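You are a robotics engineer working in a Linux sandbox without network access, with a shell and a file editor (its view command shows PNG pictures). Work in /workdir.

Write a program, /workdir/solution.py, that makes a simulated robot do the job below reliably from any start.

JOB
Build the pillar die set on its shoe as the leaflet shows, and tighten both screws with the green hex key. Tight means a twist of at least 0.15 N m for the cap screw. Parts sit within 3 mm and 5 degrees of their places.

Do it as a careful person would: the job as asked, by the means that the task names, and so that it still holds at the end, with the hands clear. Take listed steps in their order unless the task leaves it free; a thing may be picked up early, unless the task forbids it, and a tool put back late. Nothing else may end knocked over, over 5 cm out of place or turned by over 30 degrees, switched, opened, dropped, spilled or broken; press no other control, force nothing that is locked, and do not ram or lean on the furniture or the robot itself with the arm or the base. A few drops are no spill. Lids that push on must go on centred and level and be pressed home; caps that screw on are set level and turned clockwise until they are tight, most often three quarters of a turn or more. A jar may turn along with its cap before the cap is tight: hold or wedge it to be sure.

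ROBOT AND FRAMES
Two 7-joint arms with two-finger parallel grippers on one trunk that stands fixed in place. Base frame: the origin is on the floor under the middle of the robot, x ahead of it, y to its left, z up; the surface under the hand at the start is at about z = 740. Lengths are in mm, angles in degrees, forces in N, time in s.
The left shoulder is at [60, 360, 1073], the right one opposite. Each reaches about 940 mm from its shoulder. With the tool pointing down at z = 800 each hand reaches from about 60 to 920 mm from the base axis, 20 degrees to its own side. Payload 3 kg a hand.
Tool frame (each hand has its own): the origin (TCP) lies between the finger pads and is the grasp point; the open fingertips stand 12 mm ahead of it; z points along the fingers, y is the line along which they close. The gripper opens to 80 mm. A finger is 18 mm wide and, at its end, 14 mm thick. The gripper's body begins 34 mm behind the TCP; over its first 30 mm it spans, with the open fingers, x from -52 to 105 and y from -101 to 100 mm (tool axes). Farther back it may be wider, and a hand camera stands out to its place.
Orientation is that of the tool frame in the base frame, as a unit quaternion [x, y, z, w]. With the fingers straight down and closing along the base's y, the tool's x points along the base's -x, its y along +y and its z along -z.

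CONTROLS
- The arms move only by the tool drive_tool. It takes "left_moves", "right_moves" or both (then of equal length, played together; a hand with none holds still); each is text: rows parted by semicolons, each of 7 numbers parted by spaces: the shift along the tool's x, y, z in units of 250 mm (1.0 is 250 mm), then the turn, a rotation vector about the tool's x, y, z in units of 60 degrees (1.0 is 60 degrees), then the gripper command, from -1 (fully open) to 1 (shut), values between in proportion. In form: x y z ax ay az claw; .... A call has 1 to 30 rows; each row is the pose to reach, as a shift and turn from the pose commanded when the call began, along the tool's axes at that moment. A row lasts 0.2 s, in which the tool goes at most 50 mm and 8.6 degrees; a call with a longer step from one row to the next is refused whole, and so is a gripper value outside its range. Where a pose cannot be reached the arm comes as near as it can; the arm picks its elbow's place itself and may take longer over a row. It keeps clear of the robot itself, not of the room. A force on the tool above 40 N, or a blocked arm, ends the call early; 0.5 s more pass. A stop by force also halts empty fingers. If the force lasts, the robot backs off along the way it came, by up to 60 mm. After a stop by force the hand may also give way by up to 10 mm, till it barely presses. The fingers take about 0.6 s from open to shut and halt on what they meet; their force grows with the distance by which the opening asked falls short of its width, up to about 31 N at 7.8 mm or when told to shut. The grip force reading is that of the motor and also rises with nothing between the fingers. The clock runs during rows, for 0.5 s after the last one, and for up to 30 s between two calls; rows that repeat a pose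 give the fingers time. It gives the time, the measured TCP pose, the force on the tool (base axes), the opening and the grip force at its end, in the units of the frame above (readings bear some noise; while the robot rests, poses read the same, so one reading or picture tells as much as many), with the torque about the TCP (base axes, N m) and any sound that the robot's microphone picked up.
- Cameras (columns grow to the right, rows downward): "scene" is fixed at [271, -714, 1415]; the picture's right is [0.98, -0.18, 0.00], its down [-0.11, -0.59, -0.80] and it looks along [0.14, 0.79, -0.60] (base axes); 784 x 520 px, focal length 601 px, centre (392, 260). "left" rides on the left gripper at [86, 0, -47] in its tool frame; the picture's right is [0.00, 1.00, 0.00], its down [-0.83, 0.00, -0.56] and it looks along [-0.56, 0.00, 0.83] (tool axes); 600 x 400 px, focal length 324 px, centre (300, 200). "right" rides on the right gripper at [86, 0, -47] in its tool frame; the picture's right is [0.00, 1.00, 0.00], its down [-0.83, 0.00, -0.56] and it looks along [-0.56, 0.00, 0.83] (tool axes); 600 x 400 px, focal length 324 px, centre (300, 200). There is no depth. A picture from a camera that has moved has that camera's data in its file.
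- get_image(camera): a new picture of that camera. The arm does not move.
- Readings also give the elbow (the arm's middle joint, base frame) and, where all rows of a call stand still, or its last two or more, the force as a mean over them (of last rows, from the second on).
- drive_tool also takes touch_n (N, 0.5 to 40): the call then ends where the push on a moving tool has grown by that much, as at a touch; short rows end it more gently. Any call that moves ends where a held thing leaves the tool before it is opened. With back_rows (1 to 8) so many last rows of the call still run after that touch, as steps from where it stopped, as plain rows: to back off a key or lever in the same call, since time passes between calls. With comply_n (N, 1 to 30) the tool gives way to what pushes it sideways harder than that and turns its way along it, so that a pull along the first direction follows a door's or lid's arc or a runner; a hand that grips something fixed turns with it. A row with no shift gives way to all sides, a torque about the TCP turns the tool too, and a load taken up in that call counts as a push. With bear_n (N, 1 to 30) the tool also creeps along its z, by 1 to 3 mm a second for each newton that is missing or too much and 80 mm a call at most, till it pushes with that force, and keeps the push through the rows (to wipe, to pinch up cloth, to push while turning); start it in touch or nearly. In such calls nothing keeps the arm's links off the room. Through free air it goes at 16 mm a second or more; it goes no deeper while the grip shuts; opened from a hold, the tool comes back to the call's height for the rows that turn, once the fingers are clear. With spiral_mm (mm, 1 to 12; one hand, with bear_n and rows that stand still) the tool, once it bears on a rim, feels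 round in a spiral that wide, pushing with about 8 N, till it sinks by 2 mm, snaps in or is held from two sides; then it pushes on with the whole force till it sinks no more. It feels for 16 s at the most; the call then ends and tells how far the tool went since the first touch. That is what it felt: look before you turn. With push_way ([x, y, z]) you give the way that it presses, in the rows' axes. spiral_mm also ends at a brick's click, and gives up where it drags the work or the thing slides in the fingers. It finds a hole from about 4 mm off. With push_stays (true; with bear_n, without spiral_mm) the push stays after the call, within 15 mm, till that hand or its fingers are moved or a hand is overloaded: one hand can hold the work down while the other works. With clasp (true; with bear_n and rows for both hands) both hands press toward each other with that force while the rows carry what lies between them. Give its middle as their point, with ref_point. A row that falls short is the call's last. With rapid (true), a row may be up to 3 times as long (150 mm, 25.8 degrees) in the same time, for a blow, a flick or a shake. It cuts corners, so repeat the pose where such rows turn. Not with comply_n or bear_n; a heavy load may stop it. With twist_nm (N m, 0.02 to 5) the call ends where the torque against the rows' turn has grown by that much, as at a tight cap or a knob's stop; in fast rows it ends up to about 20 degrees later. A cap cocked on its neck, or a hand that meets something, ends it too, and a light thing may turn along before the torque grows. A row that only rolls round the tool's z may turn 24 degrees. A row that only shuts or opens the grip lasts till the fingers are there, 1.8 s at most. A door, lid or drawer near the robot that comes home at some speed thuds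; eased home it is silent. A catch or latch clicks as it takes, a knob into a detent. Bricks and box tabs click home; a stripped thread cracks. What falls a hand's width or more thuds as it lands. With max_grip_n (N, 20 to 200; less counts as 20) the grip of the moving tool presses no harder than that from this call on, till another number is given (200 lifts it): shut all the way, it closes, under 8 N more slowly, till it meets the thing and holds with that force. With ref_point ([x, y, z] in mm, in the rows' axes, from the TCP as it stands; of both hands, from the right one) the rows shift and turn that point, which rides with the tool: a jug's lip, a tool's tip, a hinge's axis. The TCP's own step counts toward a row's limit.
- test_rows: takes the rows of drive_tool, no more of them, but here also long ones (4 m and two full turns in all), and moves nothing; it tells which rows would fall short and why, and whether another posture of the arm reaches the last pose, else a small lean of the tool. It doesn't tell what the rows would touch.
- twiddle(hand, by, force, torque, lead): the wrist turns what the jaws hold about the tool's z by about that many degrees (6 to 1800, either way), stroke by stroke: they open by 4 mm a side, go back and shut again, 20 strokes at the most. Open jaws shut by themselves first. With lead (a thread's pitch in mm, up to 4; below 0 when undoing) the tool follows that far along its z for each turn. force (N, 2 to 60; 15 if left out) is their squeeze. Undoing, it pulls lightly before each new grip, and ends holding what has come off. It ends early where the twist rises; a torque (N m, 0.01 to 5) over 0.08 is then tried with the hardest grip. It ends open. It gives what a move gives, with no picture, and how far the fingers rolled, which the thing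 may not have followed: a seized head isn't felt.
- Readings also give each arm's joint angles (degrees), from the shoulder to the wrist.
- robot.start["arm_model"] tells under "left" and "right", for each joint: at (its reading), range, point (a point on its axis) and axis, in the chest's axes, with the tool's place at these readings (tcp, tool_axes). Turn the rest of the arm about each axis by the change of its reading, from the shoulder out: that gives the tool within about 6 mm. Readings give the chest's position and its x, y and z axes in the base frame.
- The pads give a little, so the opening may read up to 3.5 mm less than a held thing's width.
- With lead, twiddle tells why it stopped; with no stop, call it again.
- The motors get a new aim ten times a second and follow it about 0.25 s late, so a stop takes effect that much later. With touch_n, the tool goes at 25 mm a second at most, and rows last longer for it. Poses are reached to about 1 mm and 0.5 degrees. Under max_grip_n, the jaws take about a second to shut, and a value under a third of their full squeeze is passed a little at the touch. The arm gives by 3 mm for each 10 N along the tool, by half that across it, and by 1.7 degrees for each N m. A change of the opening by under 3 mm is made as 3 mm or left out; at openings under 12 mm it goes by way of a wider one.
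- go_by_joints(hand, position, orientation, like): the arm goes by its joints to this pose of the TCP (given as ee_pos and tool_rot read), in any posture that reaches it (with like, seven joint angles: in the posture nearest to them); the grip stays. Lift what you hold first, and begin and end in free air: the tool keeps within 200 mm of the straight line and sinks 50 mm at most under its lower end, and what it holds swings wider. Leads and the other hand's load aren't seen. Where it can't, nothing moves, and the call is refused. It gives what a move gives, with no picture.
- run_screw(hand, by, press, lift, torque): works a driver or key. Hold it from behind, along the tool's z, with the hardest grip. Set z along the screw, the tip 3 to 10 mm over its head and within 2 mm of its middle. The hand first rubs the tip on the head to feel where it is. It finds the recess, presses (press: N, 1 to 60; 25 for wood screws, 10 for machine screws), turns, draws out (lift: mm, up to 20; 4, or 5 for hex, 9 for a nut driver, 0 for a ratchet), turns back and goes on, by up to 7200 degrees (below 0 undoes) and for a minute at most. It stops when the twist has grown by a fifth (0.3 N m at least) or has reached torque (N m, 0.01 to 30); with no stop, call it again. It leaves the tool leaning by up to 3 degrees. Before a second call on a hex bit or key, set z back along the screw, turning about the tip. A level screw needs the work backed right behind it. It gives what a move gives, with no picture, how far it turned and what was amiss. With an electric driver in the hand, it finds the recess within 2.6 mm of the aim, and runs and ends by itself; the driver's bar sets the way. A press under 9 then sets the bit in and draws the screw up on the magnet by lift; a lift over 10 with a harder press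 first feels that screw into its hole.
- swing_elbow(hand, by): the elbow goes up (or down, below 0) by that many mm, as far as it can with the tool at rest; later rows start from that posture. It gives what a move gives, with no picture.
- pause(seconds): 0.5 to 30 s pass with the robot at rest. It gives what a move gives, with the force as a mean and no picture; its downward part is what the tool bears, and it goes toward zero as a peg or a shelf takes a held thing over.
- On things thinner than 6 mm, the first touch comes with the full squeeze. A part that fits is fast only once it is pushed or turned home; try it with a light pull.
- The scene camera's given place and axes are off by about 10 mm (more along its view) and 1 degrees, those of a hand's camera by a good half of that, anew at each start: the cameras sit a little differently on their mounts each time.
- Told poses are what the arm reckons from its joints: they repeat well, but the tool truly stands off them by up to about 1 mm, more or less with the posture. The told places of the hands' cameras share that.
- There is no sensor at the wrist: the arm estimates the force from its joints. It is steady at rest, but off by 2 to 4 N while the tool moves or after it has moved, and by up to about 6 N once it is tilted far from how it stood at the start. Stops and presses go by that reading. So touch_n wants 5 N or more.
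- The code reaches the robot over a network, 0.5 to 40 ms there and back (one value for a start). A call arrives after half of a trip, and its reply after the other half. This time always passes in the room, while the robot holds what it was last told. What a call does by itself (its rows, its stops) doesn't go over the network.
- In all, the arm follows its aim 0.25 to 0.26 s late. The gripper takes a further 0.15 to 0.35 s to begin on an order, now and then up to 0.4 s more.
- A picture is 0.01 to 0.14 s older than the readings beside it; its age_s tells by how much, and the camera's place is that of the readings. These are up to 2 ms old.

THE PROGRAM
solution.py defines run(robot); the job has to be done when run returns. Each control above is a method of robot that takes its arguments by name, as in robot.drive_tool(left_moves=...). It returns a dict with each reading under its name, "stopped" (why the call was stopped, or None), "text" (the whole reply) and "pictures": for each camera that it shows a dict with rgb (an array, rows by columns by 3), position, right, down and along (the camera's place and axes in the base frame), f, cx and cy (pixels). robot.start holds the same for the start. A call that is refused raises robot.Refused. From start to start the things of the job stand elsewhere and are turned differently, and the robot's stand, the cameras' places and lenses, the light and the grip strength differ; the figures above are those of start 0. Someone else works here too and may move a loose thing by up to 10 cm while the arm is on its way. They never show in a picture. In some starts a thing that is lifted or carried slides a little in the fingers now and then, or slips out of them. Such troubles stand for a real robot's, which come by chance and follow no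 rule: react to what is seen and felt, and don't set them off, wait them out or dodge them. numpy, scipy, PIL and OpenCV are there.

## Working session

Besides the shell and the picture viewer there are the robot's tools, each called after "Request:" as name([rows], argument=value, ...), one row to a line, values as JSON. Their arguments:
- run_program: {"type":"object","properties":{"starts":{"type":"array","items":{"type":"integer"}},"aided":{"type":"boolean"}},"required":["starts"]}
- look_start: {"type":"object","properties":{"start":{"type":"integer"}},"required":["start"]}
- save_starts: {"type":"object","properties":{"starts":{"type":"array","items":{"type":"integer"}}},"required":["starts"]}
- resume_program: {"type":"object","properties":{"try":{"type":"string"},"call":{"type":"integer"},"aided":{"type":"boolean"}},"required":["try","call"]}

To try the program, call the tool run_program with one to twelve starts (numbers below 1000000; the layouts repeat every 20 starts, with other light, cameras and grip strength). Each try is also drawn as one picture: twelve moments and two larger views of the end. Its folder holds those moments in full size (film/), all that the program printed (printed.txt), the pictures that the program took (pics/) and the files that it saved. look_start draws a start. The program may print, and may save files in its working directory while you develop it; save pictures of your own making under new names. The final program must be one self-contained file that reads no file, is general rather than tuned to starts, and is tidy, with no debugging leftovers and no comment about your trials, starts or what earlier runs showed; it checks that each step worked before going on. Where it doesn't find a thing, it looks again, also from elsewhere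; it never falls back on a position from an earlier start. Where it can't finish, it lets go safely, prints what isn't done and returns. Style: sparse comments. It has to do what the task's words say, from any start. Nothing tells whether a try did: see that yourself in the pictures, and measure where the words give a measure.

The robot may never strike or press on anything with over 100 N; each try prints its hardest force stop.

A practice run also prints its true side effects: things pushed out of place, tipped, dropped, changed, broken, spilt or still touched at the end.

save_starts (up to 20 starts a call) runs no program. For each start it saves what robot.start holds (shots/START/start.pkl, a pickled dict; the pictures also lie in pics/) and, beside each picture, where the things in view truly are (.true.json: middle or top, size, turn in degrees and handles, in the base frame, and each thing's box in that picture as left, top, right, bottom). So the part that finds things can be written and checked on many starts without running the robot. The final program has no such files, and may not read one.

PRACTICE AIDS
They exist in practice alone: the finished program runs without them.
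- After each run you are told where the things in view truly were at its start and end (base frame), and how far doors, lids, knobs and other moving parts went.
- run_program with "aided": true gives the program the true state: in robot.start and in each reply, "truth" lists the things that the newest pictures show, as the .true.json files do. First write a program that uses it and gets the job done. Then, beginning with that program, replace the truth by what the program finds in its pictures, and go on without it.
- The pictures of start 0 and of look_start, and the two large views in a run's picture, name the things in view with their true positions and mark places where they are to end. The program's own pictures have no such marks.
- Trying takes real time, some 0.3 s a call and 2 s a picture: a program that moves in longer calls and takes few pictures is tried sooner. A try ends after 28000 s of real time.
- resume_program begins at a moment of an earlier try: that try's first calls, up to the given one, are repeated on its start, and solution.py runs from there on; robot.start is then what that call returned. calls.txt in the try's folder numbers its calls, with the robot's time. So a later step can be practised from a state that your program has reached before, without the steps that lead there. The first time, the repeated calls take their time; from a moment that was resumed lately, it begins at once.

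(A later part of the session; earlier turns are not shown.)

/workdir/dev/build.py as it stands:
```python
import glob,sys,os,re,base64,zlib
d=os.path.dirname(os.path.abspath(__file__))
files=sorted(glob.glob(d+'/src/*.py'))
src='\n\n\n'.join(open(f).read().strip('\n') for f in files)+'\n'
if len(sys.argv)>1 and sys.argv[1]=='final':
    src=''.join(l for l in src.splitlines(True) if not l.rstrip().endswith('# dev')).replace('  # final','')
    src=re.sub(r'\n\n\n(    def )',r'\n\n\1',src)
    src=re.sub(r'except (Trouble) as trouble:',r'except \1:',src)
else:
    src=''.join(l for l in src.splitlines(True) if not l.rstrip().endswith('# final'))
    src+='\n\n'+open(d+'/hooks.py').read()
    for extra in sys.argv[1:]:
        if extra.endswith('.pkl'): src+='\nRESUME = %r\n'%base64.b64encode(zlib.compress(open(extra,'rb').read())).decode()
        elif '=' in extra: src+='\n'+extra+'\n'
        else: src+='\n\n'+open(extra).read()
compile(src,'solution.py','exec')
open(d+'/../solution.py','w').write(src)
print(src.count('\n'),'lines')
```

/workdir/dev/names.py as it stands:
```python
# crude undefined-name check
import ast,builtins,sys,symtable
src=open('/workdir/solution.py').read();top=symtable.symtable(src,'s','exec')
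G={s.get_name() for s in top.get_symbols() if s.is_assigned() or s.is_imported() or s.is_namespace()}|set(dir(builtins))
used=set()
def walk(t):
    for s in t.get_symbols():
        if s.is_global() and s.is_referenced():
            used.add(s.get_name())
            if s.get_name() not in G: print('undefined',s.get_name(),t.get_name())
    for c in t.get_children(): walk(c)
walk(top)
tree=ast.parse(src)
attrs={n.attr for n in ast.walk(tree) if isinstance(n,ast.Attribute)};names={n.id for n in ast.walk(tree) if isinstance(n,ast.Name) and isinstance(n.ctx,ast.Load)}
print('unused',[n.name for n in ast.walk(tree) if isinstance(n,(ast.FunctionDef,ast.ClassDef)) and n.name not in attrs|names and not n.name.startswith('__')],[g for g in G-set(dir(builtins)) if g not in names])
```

```bash
cd /workdir/dev; cat src/52_screws.py src/60_run.py src/14_kinds.py src/12_bench.py
```

```text
# ---------------------------------------------------------------- the screws

PITCH, ENGAGED = 1.25, 2.3
SOCKET_PLAY, WRIST_FROM, WRIST_TO = 6, -201, 107
KEY_GRIP = Grip(shifted(ACROSS, 42 * Z), 15.5, 0)


class Screwdriver:
    """Works the hex key: stroke by stroke, lifting it out of the screw's head to turn the wrist back."""

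    def __init__(self, fitter):
        self.fitter, self.cell, self.scene = fitter, fitter.cell, fitter.scene
        self.key = self.scene.key
        self.plan = self.arm = self.bias = None

    @property
    def tip(self):
        return apply(self.key.in_hand, KEY.bottom * Z)

    def key_is_home(self):
        return self.key.pose is not None and np.less(misfit(KEY, self.key.pose, RACK_SEATS[KEY][0]), (6, 22)).all()

    def put_back(self):
        """Stands the key in its holder, from the hand or from wherever it has got to."""
        if self.arm and self.arm.load:
            try:
                self.fitter.insert(HOLDER, self.key, self.plan)
            except Trouble as trouble:
                note('TROUBLE', trouble)  # dev
                self.fitter.recover()
        self.scene.loose_ones(KEY)
        if not self.key_is_home():
            self.fitter.build(HOLDER)

    def take(self, wary):
        places = np.array([shifted(turn(Z, yaw), [*SHOE_AT, 180]) for yaw in range(0, 360, 30)])
        plan = plan_move(self.cell, self.scene.relief(self.key), alike(KEY, self.key.pose), [KEY_GRIP], places, np.zeros(len(places)), 20)
        if plan is None:
            raise Lost('there is no room to take the hex key')
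        note('PLAN key', show(plan))  # dev
        self.arm, self.plan, self.bias = plan.arm, Plan(0, plan.arm, KEY_GRIP, place=plan.pick), None
        self.fitter.take(self.key, plan, wary)

    def above(self, screw, height, yaw):
        T = turn(Z, yaw) @ DOWN
        return shifted(T, apply(screw.pose, SCREW.top * Z) + height * Z - apply(T, self.tip))

    def seen_in(self, view):
        """The key's pose relative to the camera of the hand that holds it."""
        prior = stiffness([2.5, 0.8, 2.5], [1, 4, 1], self.arm.tool)
        T = fit(KEY.shape, self.arm.tool @ self.key.in_hand, [view], prior, reaches=(8, 6, 4, 3, 2, 2))[0]
        note('   key', round(support(KEY.shape, T, [view]), 2), apply(inv(self.arm.tool) @ T, KEY.bottom * Z), view.index)  # dev
        if support(KEY.shape, T, [view]) < 0.38 or angle(T[:3, 2], -self.arm.tool[:3, 2]) > 4:
            raise Trouble('the hex key has slid in the fingers')
        return inv(view.camera) @ T

    def arrive(self, screw):
        """Comes over the screw with the wrist half wound. With a fresh grip, the other hand helps to measure the key."""
        arm, cell = self.arm, self.cell
        options = [(*cell.posture(arm, self.above(screw, 30, yaw), moving=0.2), yaw) for yaw in range(-180, 180, 15)]
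        joints, _, yaw = min(options, key=lambda o: o[1] if o[0] is None else o[1] + ((o[0][6] + 60) / 25) ** 2)
        cell.travel(arm, self.above(screw, 30, yaw), joints)
        if self.bias is None:
            own = arm.view()
            alone = self.seen_in(own)
            self.fitter.gauge(arm, [own] + self.fitter.watch(arm, apply(screw.pose, np.outer([10, 14, 45, 55, 70], Z)), [own]))
            self.bias = inv(own.camera @ alone) @ arm.tool @ self.key.in_hand
            note('   bias', self.bias[:3, 3], apply(self.bias, KEY.bottom * Z) - KEY.bottom * Z)  # dev
            cell.park(cell.other(arm))

    def over_thread(self, step):
        """Takes the screw to stand over its hole in the blue plate, and no lower than it can."""
        z = step.part.pose[2, 3] - min(self.proud(step) + 0.3, 0)
        step.part.pose = way_in(self.scene, replace(step, guide=TOP_PLATE), z)

    def wind_back(self, step):
        """Unwinds the wrist to suit the socket's heading, with a view before and after. Gives how far the arm misjudges the tip's place."""
        arm, key = self.arm, self.key
        before = arm.view([(KEY.shape, arm.tool @ key.in_hand)])
        room = arm.joints[6] - WRIST_FROM + 3
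        arm.roll((room + heading(arm.tool[:3, 0]) - step.socket) % 60 - room, 23, self.tip)
        after = arm.view()
        key.in_hand = arm.lens @ self.seen_in(after) @ self.bias
        after.screens.append((KEY.shape, arm.tool @ key.in_hand))
        self.over_thread(step)
        self.scene.refit([before, after], sinking=step.part)
        return apply(after.camera @ inv(arm.lens), self.tip) - apply(arm.tool, self.tip)

    def depth(self, screw):
        return apply(screw.pose, SCREW.top * Z)[2] - apply(self.arm.tool, self.tip)[2]

    def enter(self, screw, error, feel):
        """Tries the tip in the screw's head, turned a little further each time; tells whether it went in."""
        arm, yaw = self.arm, heading(-self.arm.tool[:3, 0])
        for twist in (0, 20, 40):
            if twist:
                arm.shift(3 * Z, 3)
            arm.move(shifted(self.above(screw, 2.5, yaw - twist), -error), 10)
            arm.move(shifted(self.above(screw, -4, yaw - twist), -error), 1.2, touch_n=7)
            self.say('down %d' % twist, screw)  # dev
            if self.depth(screw) < -1.5:
                screw.pose = shifted(screw.pose, -self.depth(screw) * Z)
            if self.depth(screw) < ENGAGED and feel and twist == 40:
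                arm.feel_for_hole(8, 2)
                self.say('felt', screw)  # dev
            if self.depth(screw) >= ENGAGED:
                return True
        return False

    def stroke(self, screw, proud, to_the_end):
        """Turns as far as the wrist goes, slowly where the head nears the plate; tells whether the screw came tight."""
        arm, start = self.arm, self.arm.joints[6]
        free = np.clip((proud - 0.8) * 360 / PITCH, 0, WRIST_TO - start)
        stopped = free > 30 and arm.roll(free, 23, self.tip, bear_n=6, twist_nm=0.5)
        self.say('fast', screw)  # dev
        if to_the_end and not stopped and WRIST_TO - arm.joints[6] > 30:
            stopped = arm.roll(min(WRIST_TO - arm.joints[6], 246), 8.4, self.tip, bear_n=7, twist_nm=0.35)
            self.say('slow', screw)  # dev
        screw.pose = shifted(screw.pose, -Z * PITCH * (arm.joints[6] - start) / 360)
        if not stopped:
            return False
        arm.roll(-6, 3, self.tip)
        stopped = arm.roll(min(30, WRIST_TO + 6 - arm.joints[6]), 2, self.tip, bear_n=7, twist_nm=0.35)
        self.say('proof', screw)  # dev
        arm.roll(-4, 2, self.tip)
        return bool(stopped) and self.depth(screw) >= ENGAGED

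    def say(self, what, screw):  # dev
        arm = self.arm  # dev
        note('   S', what, 'tip', apply(arm.tool, self.tip), 'depth', round(self.depth(screw), 2), 'F', arm.force, 'M', arm.torque, 'yaw', round(heading(arm.tool[:3, 0]), 1), 'q7', arm.joints[6], 'w', arm.width, [l for l in arm.said.splitlines() if not l.startswith(('left', 'right', 'chest', 't:'))])  # dev

    def proud(self, step):
        plate, = self.scene.guides(step)
        return step.part.pose[2, 3] - plate.pose[2, 3] + 11.8

    def drive(self, step, leave):
        """Runs the screw in until it stands leave mm proud; with 0, until it is tight."""
        screw, misses, held_fast = step.part, 0, False
        if step.tight or leave and self.proud(step) < leave:
            return
        self.arrive(screw)
        for _ in range(16):
            error = self.wind_back(step)
            note('SCREW', step, screw.pose[:3, 3], 'proud', round(self.proud(step), 2), 'error', error, [(p.pose[:3, 3], round(heading(p.pose[:3, 0]), 1)) for p in self.scene.parts if p.kind in (TOP_PLATE, SHANK_PLATE)])  # dev
            step.tight = held_fast and self.proud(step) < 1
            if step.tight or leave and self.proud(step) < leave:
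                return
            entered = self.enter(screw, error, misses > 1)
            held_fast = entered and self.stroke(screw, self.proud(step), not leave)
            step.socket = heading(self.arm.tool[:3, 0]) + (SOCKET_PLAY if entered else 10)
            self.arm.shift(7 * Z, 3)
            self.arm.shift(27 * Z, 27)
            misses = 0 if entered else misses + 1
            if misses > 3:
                break
        raise Trouble(f'the {step} does not tighten')

    def tighten(self, one, other):
        """Starts one screw so that the plate can't swing, then tightens the other, then the first."""
        for attempt in range(7):
            try:
                self.put_back()
                self.take(attempt < 2)
                for step, leave in ((one, 3.3), (other, 0), (one, 0)):
                    self.drive(step, leave)
                break
            except Trouble as trouble:
                note('TROUBLE', trouble)  # dev
                with contextlib.suppress(Trouble):
                    if self.arm:
                        self.arm.shift(30 * Z, 10)
        self.put_back()
# ---------------------------------------------------------------- the job

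class Job:
    def __init__(self, robot):
        self.cell = Cell(robot)
        self.scene = Scene(self.cell)
        self.steps = leaflet_steps()
        self.fitter = Fitter(self.cell, self.scene)
        self.driver = Screwdriver(self.fitter)

    def carry_out(self):
        if not RESUME:  # dev
            self.scene.set_up()  # dev
        self.scene.set_up()  # final
        for step in self.steps:
            if step.part:  # dev
                continue  # dev
            checkpoint(self, str(step))  # dev
            self.fitter.build(step)
        checkpoint(self, 'built')  # dev
        self.driver.tighten(*self.steps[-2:])
        checkpoint(self, 'tight')  # dev
        self.fitter.square_up(self.steps[-3])

    def undone(self):
        missing = [f'fitting the {step}' for step in self.steps if step.part is None]
        missing += [f'tightening the {step}' for step in self.steps if step.kind is SCREW and not step.tight]
        return missing + ['putting the hex key back'] * (self.scene.key.last is not None and not self.driver.key_is_home())


def run(robot):
    job = Job(robot)
    job = started(robot)  # dev
    setbacks = Trouble, Lost, robot.Refused
    try:
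        job.carry_out()
    except setbacks as setback:
        note(_tb.format_exc())  # dev
        print(f'Stopped: {setback}.')
        with contextlib.suppress(*setbacks):
            job.fitter.recover()
    with contextlib.suppress(*setbacks):
        job.cell.withdraw()
    print('Not done: ' + ', '.join(job.undone()) + '.' if job.undone() else 'The die set is built and both screws are tight.')
# ---------------------------------------------------------------- the parts

class Kind:
    """A sort of part, centred on its origin with z up as it is fitted. Plates are long along y."""

    def __init__(self, name, colour, *solids, reversible=False):
        self.name, self.colour, self.reversible = name, colour, reversible
        self.shape = Shape(*solids, step=1.5 if max(s.half.max() for s in solids) < 30 else 2.5)
        self.round = all(s.round for s in solids)
        self.skin = skin(self.shape, 7)
        self.bottom, self.top = self.shape.corners[:, 2].min(), self.shape.corners[:, 2].max()
        low, high = self.shape.corners.min(0), self.shape.corners.max(0)
        points = np.random.default_rng(0).uniform(low, high, (6000, 3))
        inside = np.array([s.distance(points) for s in solids])
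        self.weight_at = points[inside.min(0) < 0].mean(0) * Z
        for row, s in zip(inside, solids):
            for x, y, r in s.holes:
                row[np.hypot(points[:, 0] - x, points[:, 1] - y) < r] = 1
        apart, chosen = np.where(inside.min(0) < -1, np.inf, 0), []
        for _ in range(48):
            chosen.append(apart.argmax())
            apart = np.minimum(apart, np.linalg.norm(points - points[chosen[-1]], axis=1))
        self.flesh = points[chosen]
        self.flesh_colours = np.array([solids[i].colour or colour for i in inside.argmin(0)[chosen]])
        self.rests = self.resting_turns()

    def resting_turns(self):
        faces, downs = ConvexHull(self.shape.corners).equations, []
        for face in faces:
            foot = self.weight_at - (face[:3] @ self.weight_at + face[3]) * face[:3]
            x, y, z = np.abs(face[:3]) * [1, 1, -1 if self.reversible or face[2] < 0 else 1]
            down = np.array([np.hypot(x, y), 0, z] if self.round else [x, y, z])
            if (faces[:, :3] @ foot + faces[:, 3]).max() < 1e-6 and all(angle(down, d) > 8 for d in downs):
                downs.append(down)
        return [swing(down, -Z) for down in sorted(downs, key=lambda d: d[2])]

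    def steady(self, rest):
        """Whether the part is worth putting down so: not on its head, and not on a slender end."""
        return rest[2, 2] > -0.3 and not (self.round and rest[2, 2] > 0.9 and self.shape.solids[-1].half[0] < 9)

    def symmetries(self, step=15):
        spins = [turn(Z, a) for a in range(0, 360, step if self.round else 180)]
        return np.array(spins + [turn(Y, 180) @ S for S in spins if self.reversible])

    def tidy(self, T):
        """The same placement, with a reversible part's z upward and a round part's y level."""
        T = T @ turn(Y, 180) if self.reversible and T[2, 2] < 0 else T
        if self.round:
            T = shifted(turn(Z, heading(T[:3, 2])) @ turn(Y, angle(T[:3, 2], Z)), T[:3, 3])
        return T


DOWEL = Kind('dowel', 'steel', rod(9.8, -22.5, 22.5), reversible=True)
PILLAR = Kind('guide pillar', 'steel', rod(15.8, -56, 56, bevel=1.5), reversible=True)
DIE_PLATE = Kind('die plate', 'black', block(51.4, 77.4, -6, 6, holes=((0, 0, 12), *pair(DOWEL_Y, 6))), reversible=True)
BUTTON = Kind('die button', 'steel', rod(21.3, -10, 10, bore=12.2, sink=0.6), reversible=True)
BRIDGE = Kind('stripper bridge', 'yellow', block(28, 76, 2.2, 9, holes=((0, 0, 6.3), *pair(DOWEL_Y, 5.2)), sink=0.8),
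              *[rod(19.5, -9, 2.2, at=(0, y), bore=10.4, sink=0.8) for y in (-DOWEL_Y, DOWEL_Y)])
SPRING = Kind('spring', 'red', rod(29.7, -25, 25, bore=16.9, bevel=1.7, sink=1.4), reversible=True)
BUSH = Kind('guide bush', 'bronze', rod(30.2, -15, -10, bore=16.9, sink=0.8), rod(23.4, -10, 15, bore=16.9, bevel=1.8, sink=0.8))
TOP_PLATE = Kind('blue top plate', 'blue', block(51.7, 167.7, -7, 7, holes=((0, 0, 6.6), *pair(DOWEL_Y, 4.35), *pair(PILLAR_Y, 12.9))),
                 reversible=True)
PUNCH = Kind('punch', 'gold', rod(17.5, 14, 22.5, 'steel'), rod(11.5, -22.5, 14))
SHANK_PLATE = Kind('shank plate', 'black', block(29.5, 75.6, -19, -5, holes=pair(DOWEL_Y, 4.9)), rod(19.8, -5, 19, 'steel', bevel=2))
SCREW = Kind('cap screw', 'black', rod(12.7, 6, 14, bore=6.8), rod(7.2, -14, 6, bevel=1.9))
KEY = Kind('hex key', 'green', block(15.5, 71, 34.3, 50.5, bevel=3.8), rod(13.8, 21, 34.3), rod(6.4, -50.5, 21, 'black', bevel=0.3))


@dataclass(eq=False)
class Part:
    kind: Kind
    pose: np.ndarray = None
    fitted: bool = False
    in_hand: np.ndarray = None
    last: np.ndarray = None
    sought: bool = False
    missed: bool = False
# ---------------------------------------------------------------- the bench and the gripper

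# The bench frame lies in the middle of the board's top, x toward the racks.
TABLE, TABLE_HEIGHT = -12.0, 740.0
BOARD_HALF = np.array([130.0, 290.0])
SHOE_AT, SHOE_TOP = (-25.0, 0.0), 22.0
RACK_X, RACK_TOP = 102.0, 14.0
DOWEL_Y, PILLAR_Y, KEY_Y = 27.0, 64.0, -262.0


def pair(distance, radius):
    return (0, distance, radius), (0, -distance, radius)


BOARD = Shape(block(*2 * BOARD_HALF, TABLE, 0),
              block(30.5, 152, 0, RACK_TOP, at=(RACK_X, 205)),
              block(30.5, 168, 0, RACK_TOP, at=(RACK_X, -195),
                    holes=((RACK_X, -125, 6.1), (RACK_X, -167, 3.6), (RACK_X, -205, 3.6))),
              block(24, 24, RACK_TOP, 34.3, at=(RACK_X, KEY_Y)), step=4)
SHOE = Shape(block(91.6, 172, 0, SHOE_TOP, holes=((0, 0, 7.3), *pair(DOWEL_Y, 5.8), *pair(PILLAR_Y, 8.9))))
NEST = Shape(block(112, 116, 0, 9, at=SHOE_AT), block(64, 192, 0, 9, at=SHOE_AT))
LANDMARK = Shape(*BOARD.solids, block(91.6, 172, 0, SHOE_TOP, at=SHOE_AT,
                                      holes=[(x + SHOE_AT[0], y, r) for x, y, r in SHOE.solids[0].holes]), step=4)
LEAFLET = Shape(block(6, 450, 0, 335), step=100)

FINGER = Shape(block(18, 14, -8, 12, at=(0, 7)), block(20, 19, -16, -8, at=(0, 11.5)), block(21, 22, -34, -16, at=(0, 17)))
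HAND = Shape(block(42, 208, -70, -34), block(62, 208, -112, -70), block(32, 32, -77, -45, at=(-36, 0)),
             block(60, 16, -108, -62, at=(50, 0)), block(26, 28, -85, -51, at=(87, 0)), block(13, 28, -80, -60, at=(106.5, 0)),
             rod(90, -280, -107))


def finger_poses(width):
    return pose([0, width / 2, 0]), shifted(turn(Z, 180), [0, -width / 2, 0])
```

```bash
cd /workdir/dev; export OMP_NUM_THREADS=1; cat plan1.py st.py hooks.py; python3 build.py; python3 names.py; time python3 plan1.py 40 2>&1 | tail -40
```

```text
from fake import *
if __name__=='__main__':
  for r in sys.argv[1:]:
    sc,vs=offline_scene('009_start'+r);print('==',r)
    for st in leaflet_steps():
      c=[p for p in sc.parts if p.kind is st.kind and not p.fitted]
      for k in range(3):
        t0=time.time();res=plan_step(sc,st,c)
        if res is None: print(st,'NONE',[p.pose[:3,3].round() for p in c]);p=c[0];break
        p,pl,final=res
        if k or not final or pl.cost>float(os.environ.get('TH',0)): print('%-10s'%st.kind.name[:10],p.pose[:3,3].round().astype(int),'%3.0f'%angle(p.pose[:3,2],Z),'fit' if final else 'SET',show(pl),'%.0fs'%(time.time()-t0))
        if final: break
        p.pose=p.kind.tidy(Search([],[],sc.relief(p)).levelled(p.kind,pl.place.part,60));sc.update()
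      p.pose=way_in(sc,st,st.seat);p.fitted=True;sc.update()
from lib import *
class FR:
    class Refused(Exception): pass
    def __init__(s,start): s.start=start
def load_state(run,call):
    st=pickle.load(open(f'../runs/{run}/state_{call:04d}.pkl','rb'))
    return restored(FR(st['start']),st)
import pickle as _pickle, time as _time, traceback as _tb, base64 as _b64, zlib as _zlib
np.set_printoptions(precision=2, suppress=True, linewidth=300, legacy='1.25')
_LOG = None
_VIEWS = []
_T0 = _time.time()
_CALLS = [0]
def note(*a):
    global _LOG
    if OFFLINE:
        if VERBOSE: print(*a)
        return
    if _LOG is None: _LOG = open('log.txt', 'a', buffering=1)
    print('%6.1f c%d' % (_time.time() - _T0, _CALLS[0]), *a, file=_LOG)
def keep(view, picture):
    view.index = len(_VIEWS); _VIEWS.append(0)
    note('picture', view.index, view.arm.side)
    if not OFFLINE:
        with open('views.pkl', 'ab') as f:
            _pickle.dump(dict(index=view.index, side=view.arm.side, picture={**picture, 'rgb': cv2.imencode('.png', np.asarray(picture['rgb'], 'u1'))[1]}, told=view.told, bench=view.arm.bench, lens=view.arm.lens, gain=view.arm.gain, width=view.arm.width, screens=[T for _, T in view.screens]), f)
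def _shapes():
    return {**{k.name: k.shape for k in SITES}, 'shoe': SHOE, 'board': BOARD, 'racks': RACKS, 'nest': NEST, 'leaflet': LEAFLET}
def sketch(views, bodies):
    if OFFLINE: return
    names = {id(s): n for n, s in _shapes().items()}
    with open('sketch.pkl', 'ab') as f:
        _pickle.dump(([(v.index, v.camera) for v in views], [(names[id(s)], T) for s, T in bodies]), f)
def dump(name, obj):
    if not OFFLINE: _pickle.dump(obj, open(name, 'wb'))
def show(pl):
    if pl is None: return 'none'
    t=lambda T:'%3.0f/%4.0f'%(angle(T[:3,2],-Z)*np.sign(T[2,0]+1e-6),heading(-T[:3,0]))
    return '%4.1f %s g%.1f w%2.0f pick %.1f %s o%2.0f place %.1f %s %s t%.0f'%(pl.cost,pl.arm.side[0],pl.grip.cost,pl.grip.width,pl.pick.cost,t(pl.pick.tool),pl.pick.opening,pl.place.cost,t(pl.place.tool),pl.place.part[:3,3].round().astype(int),angle(pl.place.part[:3,2],Z))
class _Counted:
    def __init__(s, robot, start=None):
        s._r = robot; s.Refused = robot.Refused; s.start = start or robot.start
    def __getattr__(s, n):
        f = getattr(s._r, n)
        def call(**k):
            _CALLS[0] += 1
            return f(**k)
        return call
def _plain(o): return {k: v for k, v in vars(o).items() if k not in ('robot', 'linkage', 'kind', 'load', 'guide', 'part', 'cell', 'scene', 'steps', 'parts', 'leaflet', 'fitter', 'driver', 'key')}
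def checkpoint(job, label=''):
    if OFFLINE: return
    start = dict(job.cell.robot.start); start['pictures'] = {k: {**p, 'rgb': None} for k, p in start['pictures'].items()}
    P = job.scene.parts
    st = dict(start=start, calls=_CALLS[0], views=len(_VIEWS), arms=[_plain(a) for a in job.cell.arms], parts=[_plain(p) for p in P], scene=_plain(job.scene), job=_plain(job),
              leaflet=[T for _, T in job.scene.leaflet], steps=[P.index(s.part) if s.part else None for s in job.steps], tight=[s.tight for s in job.steps], socket=[s.socket for s in job.steps])
    dump('state_%04d.pkl' % _CALLS[0], st); note('CHECKPOINT', _CALLS[0], label)
def restored(robot, st):
    job = Job(_Counted(robot, st['start'])); _CALLS[0] = st['calls']; _VIEWS.extend([0] * st['views'])
    for o, d in [*zip(job.cell.arms, st['arms']), *zip(job.scene.parts, st['parts']), (job.scene, st['scene']), (job, st['job'])]: vars(o).update(d)
    for p in job.scene.parts:
        if p.last is not None and p.last.ndim == 1: p.last = pose(p.last)
    job.scene.leaflet = [(LEAFLET, T) for T in st['leaflet']]
    for s, k in zip(job.steps, st['steps']): s.part = None if k is None else job.scene.parts[k]
    for s, k in zip(job.steps, st.get('tight', ())): s.tight = k
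    for s, k in zip(job.steps, st.get('socket', ())): s.socket = k
    job.scene.update()
    return job
OFFLINE = False
VERBOSE = False
RESUME = None
UPTO = 99
def started(robot):
    return restored(robot, _pickle.loads(_zlib.decompress(_b64.b64decode(RESUME)))) if RESUME else Job(_Counted(robot))
2236 lines
unused ['run'] ['UPTO', 'run']
== 40
dowel      [102 143  23]   1 fit  1.1 l g0.8 w10 pick 0.9   1/ -45 o24 place 0.2   0/  -0 [-25  27  30] t0 1s
dowel      [102 177  23]   0 fit  1.8 l g0.8 w10 pick 1.2  18/ -45 o24 place 0.6  18/ -75 [-25 -27  30] t0 0s
die plate  [-133  -24    6]  19 fit  3.1 l g1.1 w52 pick 2.8  19/-104 o66 place 0.2   0/ -90 [-25   0  28] t0 1s
die button [-118   80   10]   0 fit  2.7 l g1.6 w22 pick 1.8  -0/ -77 o36 place 0.9   0/  45 [-25   0  35] t0 2s
stripper b [  13 -300    5]  13 fit  1.3 r g0.7 w28 pick 1.0  -7/  58 o42 place 0.3   6/  90 [-25   0  43] t0 2s
guide pill [102 217  57]   0 fit  1.3 l g1.0 w16 pick 1.2   0/ -90 o30 place 0.2   0/  -0 [-25  64  59] t0 1s
guide pill [102 263  57]   0 fit  1.4 l g1.0 w16 pick 1.1   0/  75 o30 place 0.3   0/  -0 [-25 -64  59] t0 0s
spring     [-18 199  25]   0 fit  2.8 l g0.9 w30 pick 1.0  -0/ -52 o44 place 1.8   0/  -0 [-25  64  69] t0 13s
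spring     [ 46 245  25]   0 fit  3.1 l g0.9 w30 pick 1.2   0/-151 o44 place 1.8   0/  -0 [-25 -64  69] t0 7s
guide bush [-98 258  15]   0 fit  1.1 l g0.8 w24 pick 0.9   0/ -47 o38 place 0.2   0/  -0 [-25  64  87] t0 1s
guide bush [ 60 129  15]   0 fit  1.2 r g0.8 w24 pick 1.0   0/  13 o38 place 0.2   0/  -0 [-25 -64  87] t0 0s
blue top p [92  0  7]   0 fit  6.7 r g2.7 w52 pick 6.4  -0/  90 o71 place 0.3   0/  90 [-25   0  85] t0 1s
punch      [-118 -143   22]   0 fit  2.7 r g2.0 w18 pick 2.1   0/  46 o32 place 0.5   0/  -0 [-25   0  82] t0 1s
shank plat [ -73 -231   19]   0 fit  1.1 r g0.7 w30 pick 0.8   0/  -1 o44 place 0.3   0/  90 [-25   0 111] t0 1s
cap screw  [ 123 -115    5]  82 SET 14.0 r g4.8 w30 pick 4.9   0/  20 o44 place 9.0   0/ 103 [  17 -199    5] t82 3s
cap screw  [  17 -199    5]  82 fit  8.6 l g3.2 w13 pick 5.2  40/ 180 o27 place 3.4 -42/-135 [-25  27 111] t0 2s
cap screw  [111 111   5]  82 SET 13.5 l g4.9 w29 pick 5.0   0/ -50 o43 place 8.4  -0/ -37 [ 17 198   5] t82 2s
cap screw  [ 17 198   5]  82 fit  8.2 l g3.2 w13 pick 4.7  40/  60 o27 place 3.5 -42/ 135 [-25 -27 111] t0 1s
real	0m39.934s
user	0m39.372s
sys	0m0.532s
```

Request:
run_program(starts=[81,82,83,86,88,89,90,91,97])

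```text
start 81: the program ran to its end; ended at 759 s after 515 calls; force stops 7, the hardest at 47 N; side effects: pillar top is still touched; picture: runs/018_start81/film.png
truly, at the start (base frame, mm): guide pillar middle [657.0, 322.0, 809.0], turned -90.0 degrees; dowel middle [657.0, 237.0, 775.0], turned -90.0 degrees; urethane spring middle [484.0, 219.0, 777.0], turned 143.0 degrees; guide bush middle [390.0, 165.0, 754.0], turned 79.0 degrees; guide pillar middle [657.0, 277.0, 809.0], turned -90.0 degrees; dowel middle [657.0, 203.0, 775.0], turned -90.0 degrees; urethane spring middle [538.0, 206.0, 777.0], turned -70.0 degrees; guide bush middle [383.0, 340.0, 754.0], turned -88.0 degrees; die plate middle [509.0, 356.0, 757.0], turned 34.0 degrees; die button middle [428.0, 16.0, 762.0], turned -90.0 degrees; blue top plate middle [632.0, 73.0, 759.0], turned 89.0 degrees; headed punch middle [600.0, -119.0, 774.0], turned -134.0 degrees; shank plate middle [491.0, -119.0, 771.0], turned 10.0 degrees; cap screw middle [694.0, -148.0, 751.0], turned -23.0 degrees; green hex key middle [657.0, -202.0, 818.0], turned 0.0 degrees; die shoe middle [530.0, 60.0, 763.0], turned -90.0 degrees
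truly, at the end (base frame, mm): guide pillar middle [530.0, -4.0, 811.0], turned -120.0 degrees; urethane spring middle [530.0, 125.0, 799.0], turned 177.0 degrees; guide bush middle [530.0, -4.0, 839.0], turned 83.0 degrees; guide pillar middle [530.0, 125.0, 811.0], turned 150.0 degrees; dowel middle [530.0, 87.0, 782.0], turned -135.0 degrees; urethane spring middle [531.0, -3.0, 799.0], turned 8.0 degrees; guide bush middle [530.0, 125.0, 839.0], turned -141.0 degrees; die plate middle [530.0, 60.0, 780.0], turned -90.0 degrees; die button middle [530.0, 60.0, 784.0], turned 165.0 degrees; stripper bridge middle [530.0, 60.0, 795.0], turned -90.0 degrees; blue top plate middle [514.0, 287.0, 962.0], turned 3.0 degrees; headed punch middle [600.0, -119.0, 774.0], turned -134.0 degrees; shank plate middle [491.0, -119.0, 771.0], turned 10.0 degrees; cap screw middle [694.0, -148.0, 751.0], turned -24.0 degrees; green hex key middle [657.0, -202.0, 818.0], turned 0.0 degrees; die shoe middle [530.0, 60.0, 763.0], turned -90.0 degrees
Stopped: there is no place to put the blue top plate down.
Not done: fitting the blue top plate, fitting the punch, fitting the shank plate, fitting the cap screw on the left, fitting the cap screw on the right, tightening the cap screw on the left, tightening the cap screw on the right.

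start 82: the program ran to its end; ended at 1270 s after 881 calls; force stops 0; side effects: none; picture: runs/018_start82/film.png
truly, at the start (base frame, mm): guide pillar middle [607.0, 122.0, 809.0], turned -90.0 degrees; dowel middle [607.0, 37.0, 775.0], turned -90.0 degrees; urethane spring middle [498.0, 143.0, 777.0], turned -109.0 degrees; guide bush middle [392.0, -19.0, 767.0], turned 77.0 degrees; guide pillar middle [607.0, 77.0, 809.0], turned -90.0 degrees; dowel middle [607.0, 3.0, 775.0], turned -90.0 degrees; urethane spring middle [535.0, 56.0, 777.0], turned -90.0 degrees; guide bush middle [481.0, 79.0, 767.0], turned 39.0 degrees; die plate middle [371.0, 99.0, 757.0], turned 50.0 degrees; die button middle [549.0, 133.0, 762.0], turned -47.0 degrees; stripper bridge middle [497.0, -429.0, 761.0], turned 171.0 degrees; blue top plate middle [597.0, -140.0, 759.0], turned -90.0 degrees; headed punch middle [491.0, -353.0, 774.0], turned -14.0 degrees; shank plate middle [360.0, -215.0, 768.0], turned 9.0 degrees; cap screw middle [504.0, -259.0, 757.0], turned -50.0 degrees; cap screw middle [444.0, -280.0, 757.0], turned 157.0 degrees
truly, at the end (base frame, mm): guide pillar middle [480.0, -204.0, 811.0], turned -58.0 degrees; urethane spring middle [479.0, -204.0, 799.0], turned -77.0 degrees; guide bush middle [479.0, -204.0, 839.0], turned -6.0 degrees; guide pillar middle [480.0, -76.0, 811.0], turned -124.0 degrees; guide bush middle [480.0, -76.0, 839.0], turned -42.0 degrees; die plate middle [480.0, -140.0, 780.0], turned 90.0 degrees; blue top plate middle [480.0, -141.0, 837.0], turned -90.0 degrees; shank plate middle [479.0, -140.0, 863.0], turned 90.0 degrees; cap screw middle [480.0, -168.0, 852.0], turned -47.0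 degrees; cap screw middle [480.0, -114.0, 852.0], turned 3.0 degrees; green hex key middle [607.0, -401.0, 818.0], turned 1.0 degrees; die shoe middle [480.0, -140.0, 763.0], turned -90.0 degrees; pillar set board middle [505.0, -140.0, 763.0], turned -90.0 degrees; pillar die set leaflet middle [775.0, -118.0, 873.0], turned -96.0 degrees
The die set is built and both screws are tight.

start 83: the program ran to its end; ended at 2019 s after 1317 calls; force stops 0; side effects: none; picture: runs/018_start83/film.png
truly, at the start (base frame, mm): guide pillar middle [707.0, 272.0, 809.0], turned -90.0 degrees; dowel middle [707.0, 187.0, 775.0], turned -90.0 degrees; urethane spring middle [635.0, 268.0, 777.0], turned -90.0 degrees; guide bush middle [573.0, 268.0, 767.0], turned -90.0 degrees; guide pillar middle [707.0, 227.0, 809.0], turned -90.0 degrees; dowel middle [707.0, 153.0, 775.0], turned -90.0 degrees; urethane spring middle [649.0, 179.0, 777.0], turned -147.0 degrees; guide bush middle [489.0, 30.0, 767.0], turned 104.0 degrees; die plate middle [494.0, 251.0, 758.0], turned -31.0 degrees; die button middle [456.0, 138.0, 751.0], turned 92.0 degrees; stripper bridge middle [535.0, -261.0, 761.0], turned 66.0 degrees; blue top plate middle [697.0, 10.0, 759.0], turned -90.0 degrees; headed punch middle [672.0, -222.0, 774.0], turned 171.0 degrees; shank plate middle [615.0, -141.0, 771.0], turned 69.0 degrees; cap screw middle [745.0, 69.0, 751.0], turned 14.0 degrees; cap screw middle [678.0, -127.0, 758.0], turned -15.0 degrees
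truly, at the end (base frame, mm): guide pillar middle [707.0, 272.0, 809.0], turned -90.0 degrees; dowel middle [580.0, 38.0, 782.0], turned -68.0 degrees; urethane spring middle [635.0, 268.0, 777.0], turned -90.0 degrees; guide bush middle [573.0, 268.0, 767.0], turned -90.0 degrees; guide pillar middle [707.0, 227.0, 809.0], turned -90.0 degrees; dowel middle [653.0, 95.0, 774.0], turned -165.0 degrees; urethane spring middle [649.0, 179.0, 777.0], turned -147.0 degrees; guide bush middle [489.0, 30.0, 767.0], turned 104.0 degrees; die plate middle [494.0, 251.0, 758.0], turned -31.0 degrees; die button middle [456.0, 138.0, 751.0], turned 92.0 degrees; stripper bridge middle [535.0, -261.0, 761.0], turned 66.0 degrees; blue top plate middle [697.0, 10.0, 759.0], turned -90.0 degrees; headed punch middle [672.0, -222.0, 774.0], turned 171.0 degrees; shank plate middle [615.0, -141.0, 771.0], turned 69.0 degrees; cap screw middle [745.0, 69.0, 751.0], turned 14.0 degrees; cap screw middle [678.0, -128.0, 757.0], turned -62.0 degrees
Stopped: the dowel on the right would not go in.
Not done: fitting the dowel on the right, fitting the die plate, fitting the die button, fitting the stripper bridge, fitting the guide pillar on the left, fitting the guide pillar on the right, fitting the spring on the left, fitting the spring on the right, fitting the guide bush on the left, fitting the guide bush on the right, fitting the blue top plate, fitting the punch, fitting the shank plate, fitting the cap screw on the left, fitting the cap screw on the right, tightening the cap screw on the left, tightening the cap screw on the right.

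start 86: the program ran to its end; ended at 1113 s after 754 calls; force stops 0; side effects: none; picture: runs/018_start86/film.png
truly, at the start (base frame, mm): guide pillar middle [557.0, 222.0, 809.0], turned -90.0 degrees; dowel middle [557.0, 137.0, 775.0], turned -90.0 degrees; urethane spring middle [504.0, 286.0, 755.0], turned 179.0 degrees; guide bush middle [423.0, 218.0, 767.0], turned -90.0 degrees; guide pillar middle [557.0, 177.0, 809.0], turned -90.0 degrees; dowel middle [557.0, 103.0, 775.0], turned -90.0 degrees; urethane spring middle [475.0, 171.0, 777.0], turned 85.0 degrees; guide bush middle [335.0, 94.0, 767.0], turned 153.0 degrees; die plate middle [323.0, 168.0, 758.0], turned 28.0 degrees; die button middle [485.0, 82.0, 762.0], turned 25.0 degrees; stripper bridge middle [384.0, -356.0, 752.0], turned -12.0 degrees; blue top plate middle [547.0, -40.0, 759.0], turned -90.0 degrees; headed punch middle [597.0, -256.0, 762.0], turned -70.0 degrees; shank plate middle [331.0, -41.0, 771.0], turned 79.0 degrees; cap screw middle [440.0, -200.0, 757.0], turned -149.0 degrees; cap screw middle [592.0, -213.0, 751.0], turned 55.0 degrees
truly, at the end (base frame, mm): guide pillar middle [430.0, -104.0, 811.0], turned 89.0 degrees; urethane spring middle [429.0, -104.0, 799.0], turned -8.0 degrees; guide bush middle [430.0, -104.0, 839.0], turned -172.0 degrees; guide pillar middle [430.0, 24.0, 811.0], turned -75.0 degrees; urethane spring middle [430.0, 24.0, 799.0], turned 21.0 degrees; guide bush middle [430.0, 24.0, 839.0], turned -177.0 degrees; die plate middle [431.0, -40.0, 780.0], turned -90.0 degrees; die button middle [431.0, -40.0, 784.0], turned 75.0 degrees; stripper bridge middle [430.0, -40.0, 795.0], turned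 -90.0 degrees; blue top plate middle [430.0, -39.0, 837.0], turned -90.0 degrees; shank plate middle [431.0, -40.0, 863.0], turned -90.0 degrees; cap screw middle [431.0, -12.0, 854.0], turned -118.0 degrees; cap screw middle [430.0, -66.0, 854.0], turned 175.0 degrees; pillar die set leaflet middle [749.0, 38.0, 873.0], turned -93.0 degrees; pillar set board middle [455.0, -40.0, 763.0], turned -90.0 degrees; die shoe middle [430.0, -40.0, 763.0], turned -90.0 degrees
Stopped: row 1 steps farther than a row can; nothing moved.
Not done: tightening the cap screw on the left, tightening the cap screw on the right, putting the hex key back.

start 88: the program ran to its end; ended at 2391 s after 1353 calls; force stops 0; side effects: none; picture: runs/018_start88/film.png
truly, at the start (base frame, mm): guide pillar middle [557.0, 272.0, 809.0], turned -90.0 degrees; dowel middle [557.0, 187.0, 775.0], turned -90.0 degrees; urethane spring middle [485.0, 268.0, 777.0], turned -90.0 degrees; guide bush middle [338.0, 103.0, 767.0], turned 138.0 degrees; guide pillar middle [557.0, 227.0, 809.0], turned -90.0 degrees; dowel middle [557.0, 153.0, 775.0], turned -90.0 degrees; urethane spring middle [451.0, 222.0, 777.0], turned -13.0 degrees; guide bush middle [510.0, 151.0, 767.0], turned 77.0 degrees; die plate middle [329.0, 234.0, 758.0], turned -70.0 degrees; die button middle [358.0, 40.0, 762.0], turned -17.0 degrees; stripper bridge middle [314.0, -91.0, 757.0], turned 171.0 degrees; blue top plate middle [547.0, 10.0, 759.0], turned -90.0 degrees; headed punch middle [302.0, -253.0, 748.0], turned 82.0 degrees; shank plate middle [475.0, -254.0, 771.0], turned -87.0 degrees; cap screw middle [320.0, -224.0, 752.0], turned -145.0 degrees; cap screw middle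 [592.0, 100.0, 745.0], turned 41.0 degrees
truly, at the end (base frame, mm): guide pillar middle [432.0, -54.0, 811.0], turned -24.0 degrees; dowel middle [432.0, -16.0, 782.0], turned 79.0 degrees; urethane spring middle [432.0, -54.0, 799.0], turned -94.0 degrees; guide bush middle [432.0, 73.0, 839.0], turned -167.0 degrees; guide pillar middle [432.0, 74.0, 811.0], turned 12.0 degrees; dowel middle [431.0, 38.0, 782.0], turned 134.0 degrees; urethane spring middle [432.0, 74.0, 799.0], turned -17.0 degrees; guide bush middle [432.0, -55.0, 839.0], turned -154.0 degrees; die plate middle [432.0, 11.0, 780.0], turned -90.0 degrees; die button middle [431.0, 12.0, 784.0], turned 0.0 degrees; stripper bridge middle [432.0, 11.0, 795.0], turned -89.0 degrees; blue top plate middle [432.0, 9.0, 837.0], turned -90.0 degrees; headed punch middle [432.0, -9.0, 850.0], turned 180.0 degrees; shank plate middle [399.0, -157.0, 771.0], turned 120.0 degrees; cap screw middle [314.0, -222.0, 745.0], turned 174.0 degrees; cap screw middle [592.0, 100.0, 745.0], turned 41.0 degrees
Stopped: the shank plate would not go in.
Not done: fitting the shank plate, fitting the cap screw on the left, fitting the cap screw on the right, tightening the cap screw on the left, tightening the cap screw on the right.

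start 89: the program ran to its end; ended at 771 s after 502 calls; force stops 0; side effects: none; picture: runs/018_start89/film.png
truly, at the start (base frame, mm): guide pillar middle [607.0, 322.0, 809.0], turned -90.0 degrees; dowel middle [607.0, 237.0, 775.0], turned -90.0 degrees; urethane spring middle [551.0, 257.0, 777.0], turned 80.0 degrees; guide bush middle [404.0, 389.0, 754.0], turned 1.0 degrees; guide pillar middle [607.0, 277.0, 809.0], turned -90.0 degrees; dowel middle [607.0, 203.0, 775.0], turned -90.0 degrees; urethane spring middle [498.0, 251.0, 777.0], turned 123.0 degrees; guide bush middle [376.0, 61.0, 767.0], turned -89.0 degrees; die plate middle [407.0, 265.0, 758.0], turned -90.0 degrees; die button middle [462.0, 184.0, 762.0], turned 162.0 degrees; stripper bridge middle [334.0, -109.0, 749.0], turned -92.0 degrees; blue top plate middle [597.0, 60.0, 759.0], turned -90.0 degrees; headed punch middle [641.0, 249.0, 762.0], turned -32.0 degrees; shank plate middle [387.0, 130.0, 771.0], turned 112.0 degrees; cap screw middle [448.0, -218.0, 757.0], turned 107.0 degrees; cap screw middle [489.0, -139.0, 757.0], turned -145.0 degrees
truly, at the end (base frame, mm): guide pillar middle [607.0, 322.0, 809.0], turned -90.0 degrees; dowel middle [480.0, 33.0, 782.0], turned -180.0 degrees; urethane spring middle [551.0, 257.0, 777.0], turned 80.0 degrees; guide bush middle [404.0, 389.0, 754.0], turned 1.0 degrees; guide pillar middle [607.0, 277.0, 809.0], turned -90.0 degrees; dowel middle [480.0, 87.0, 782.0], turned 165.0 degrees; urethane spring middle [498.0, 251.0, 777.0], turned 123.0 degrees; guide bush middle [376.0, 61.0, 767.0], turned -89.0 degrees; die plate middle [480.0, 61.0, 780.0], turned 90.0 degrees; die button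 middle [480.0, 61.0, 784.0], turned 112.0 degrees; stripper bridge middle [417.0, -99.0, 761.0], turned -30.0 degrees; blue top plate middle [597.0, 60.0, 759.0], turned -90.0 degrees; headed punch middle [641.0, 249.0, 762.0], turned -32.0 degrees; shank plate middle [387.0, 130.0, 771.0], turned 112.0 degrees; cap screw middle [448.0, -218.0, 757.0], turned 107.0 degrees; cap screw middle [489.0, -139.0, 757.0], turned -145.0 degrees
Stopped: the stripper bridge would not go in.
Not done: fitting the stripper bridge, fitting the guide pillar on the left, fitting the guide pillar on the right, fitting the spring on the left, fitting the spring on the right, fitting the guide bush on the left, fitting the guide bush on the right, fitting the blue top plate, fitting the punch, fitting the shank plate, fitting the cap screw on the left, fitting the cap screw on the right, tightening the cap screw on the left, tightening the cap screw on the right.

start 90: the program ran to its end; ended at 1087 s after 784 calls; force stops 0; side effects: none; picture: runs/018_start90/film.png
truly, at the start (base frame, mm): guide pillar middle [657.0, 272.0, 809.0], turned -90.0 degrees; dowel middle [657.0, 187.0, 775.0], turned -90.0 degrees; urethane spring middle [394.0, 101.0, 755.0], turned -89.0 degrees; guide bush middle [503.0, 213.0, 767.0], turned -112.0 degrees; guide pillar middle [657.0, 227.0, 809.0], turned -90.0 degrees; dowel middle [657.0, 153.0, 775.0], turned -90.0 degrees; urethane spring middle [392.0, 210.0, 755.0], turned -89.0 degrees; guide bush middle [614.0, 130.0, 767.0], turned 95.0 degrees; die plate middle [425.0, 299.0, 756.0], turned -41.0 degrees; die button middle [618.0, -113.0, 762.0], turned -8.0 degrees; stripper bridge middle [415.0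, -122.0, 757.0], turned -33.0 degrees; blue top plate middle [647.0, 10.0, 759.0], turned -90.0 degrees; headed punch middle [402.0, -252.0, 748.0], turned -65.0 degrees; shank plate middle [494.0, -240.0, 771.0], turned -109.0 degrees; cap screw middle [401.0, -217.0, 745.0], turned 32.0 degrees; cap screw middle [495.0, -135.0, 757.0], turned -153.0 degrees
truly, at the end (base frame, mm): guide pillar middle [530.0, -54.0, 811.0], turned -121.0 degrees; urethane spring middle [530.0, -53.0, 799.0], turned -113.0 degrees; guide bush middle [530.0, 74.0, 839.0], turned 163.0 degrees; guide pillar middle [530.0, 74.0, 811.0], turned 166.0 degrees; urethane spring middle [530.0, 74.0, 799.0], turned -127.0 degrees; guide bush middle [529.0, -54.0, 839.0], turned 33.0 degrees; die plate middle [530.0, 9.0, 780.0], turned -90.0 degrees; stripper bridge middle [530.0, 10.0, 795.0], turned -91.0 degrees; blue top plate middle [529.0, 9.0, 837.0], turned -90.0 degrees; shank plate middle [529.0, 10.0, 863.0], turned -91.0 degrees; cap screw middle [529.0, 36.0, 855.0], turned -3.0 degrees; cap screw middle [529.0, -18.0, 855.0], turned 107.0 degrees; green hex key middle [558.0, -156.0, 803.0], turned 119.0 degrees; pillar die set leaflet middle [829.0, 31.0, 873.0], turned -92.0 degrees; die shoe middle [530.0, 10.0, 763.0], turned -90.0 degrees; pillar set board middle [555.0, 10.0, 763.0], turned -90.0 degrees
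Stopped: row 1 steps farther than a row can; nothing moved.
Not done: tightening the cap screw on the left, tightening the cap screw on the right, putting the hex key back.

start 91: the program ran to its end; ended at 1005 s after 680 calls; force stops 0; side effects: none; picture: runs/018_start91/film.png
truly, at the start (base frame, mm): guide pillar middle [657.0, 172.0, 809.0], turned -90.0 degrees; dowel middle [657.0, 87.0, 775.0], turned -90.0 degrees; urethane spring middle [595.0, 198.0, 777.0], turned -150.0 degrees; guide bush middle [579.0, 42.0, 767.0], turned 51.0 degrees; guide pillar middle [657.0, 127.0, 809.0], turned -90.0 degrees; dowel middle [657.0, 53.0, 775.0], turned -90.0 degrees; urethane spring middle [585.0, 106.0, 777.0], turned -90.0 degrees; guide bush middle [537.0, 160.0, 767.0], turned 85.0 degrees; die plate middle [417.0, 88.0, 756.0], turned -65.0 degrees; die button middle [496.0, 37.0, 762.0], turned -76.0 degrees; stripper bridge middle [529.0, -391.0, 757.0], turned 102.0 degrees; blue top plate middle [647.0, -90.0, 759.0], turned -90.0 degrees; headed punch middle [576.0, -387.0, 762.0], turned 65.0 degrees; shank plate middle [427.0, -190.0, 771.0], turned -103.0 degrees; cap screw middle [537.0, -227.0, 757.0], turned -165.0 degrees; cap screw middle [593.0, -412.0, 745.0], turned -177.0 degrees
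truly, at the end (base frame, mm): guide pillar middle [530.0, -154.0, 811.0], turned 165.0 degrees; dowel middle [530.0, -117.0, 782.0], turned 180.0 degrees; urethane spring middle [530.0, -27.0, 799.0], turned -84.0 degrees; guide bush middle [530.0, -154.0, 839.0], turned -103.0 degrees; guide pillar middle [530.0, -26.0, 811.0], turned -120.0 degrees; dowel middle [530.0, -63.0, 782.0], turned -105.0 degrees; urethane spring middle [530.0, -154.0, 799.0], turned -66.0 degrees; guide bush middle [530.0, -26.0, 839.0], turned 59.0 degrees; die plate middle [530.0, -90.0, 780.0], turned -90.0 degrees; die button middle [530.0, -90.0, 784.0], turned -141.0 degrees; stripper bridge middle [530.0, -91.0, 795.0], turned 90.0 degrees; blue top plate middle [697.0, -74.0, 755.0], turned -92.0 degrees; headed punch middle [576.0, -387.0, 762.0], turned 65.0 degrees; shank plate middle [427.0, -190.0, 771.0], turned -103.0 degrees; cap screw middle [537.0, -227.0, 757.0], turned -165.0 degrees; cap screw middle [593.0, -412.0, 745.0], turned -177.0 degrees
Stopped: the blue top plate was not found.
Not done: fitting the blue top plate, fitting the punch, fitting the shank plate, fitting the cap screw on the left, fitting the cap screw on the right, tightening the cap screw on the left, tightening the cap screw on the right.

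start 97: the program ran to its end; ended at 1559 s after 1093 calls; force stops 0; side effects: none; picture: runs/018_start97/film.png
truly, at the start (base frame, mm): guide pillar middle [557.0, 122.0, 809.0], turned -90.0 degrees; dowel middle [557.0, 37.0, 775.0], turned -90.0 degrees; urethane spring middle [399.0, 189.0, 755.0], turned 180.0 degrees; guide bush middle [428.0, 3.0, 767.0], turned -120.0 degrees; guide pillar middle [557.0, 77.0, 809.0], turned -90.0 degrees; dowel middle [557.0, 3.0, 775.0], turned -90.0 degrees; urethane spring middle [496.0, 141.0, 777.0], turned 146.0 degrees; guide bush middle [339.0, -168.0, 767.0], turned -65.0 degrees; die plate middle [329.0, 83.0, 758.0], turned 102.0 degrees; die button middle [349.0, -34.0, 762.0], turned 77.0 degrees; stripper bridge middle [332.0, -336.0, 757.0], turned -171.0 degrees; blue top plate middle [547.0, -140.0, 759.0], turned -90.0 degrees; headed punch middle [342.0, -251.0, 774.0], turned 21.0 degrees; shank plate middle [372.0, -412.0, 771.0], turned -132.0 degrees; cap screw middle [499.0, -322.0, 757.0], turned -150.0 degrees; cap screw middle [457.0, -411.0, 757.0], turned -69.0 degrees
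truly, at the end (base frame, mm): guide pillar middle [430.0, -203.0, 811.0], turned 167.0 degrees; urethane spring middle [429.0, -204.0, 799.0], turned 83.0 degrees; guide bush middle [429.0, -203.0, 839.0], turned -131.0 degrees; guide pillar middle [430.0, -76.0, 811.0], turned -169.0 degrees; urethane spring middle [431.0, -75.0, 799.0], turned 125.0 degrees; guide bush middle [430.0, -75.0, 839.0], turned 71.0 degrees; die plate middle [430.0, -140.0, 780.0], turned 90.0 degrees; blue top plate middle [429.0, -139.0, 837.0], turned -90.0 degrees; shank plate middle [430.0, -140.0, 863.0], turned -90.0 degrees; cap screw middle [430.0, -112.0, 852.0], turned 17.0 degrees; cap screw middle [429.0, -166.0, 852.0], turned -95.0 degrees; green hex key middle [558.0, -406.0, 818.0], turned 1.0 degrees; pillar die set leaflet middle [735.0, -110.0, 873.0], turned -99.0 degrees; die shoe middle [430.0, -140.0, 763.0], turned -90.0 degrees; pillar set board middle [455.0, -140.0, 763.0], turned -90.0 degrees
The die set is built and both screws are tight.
```

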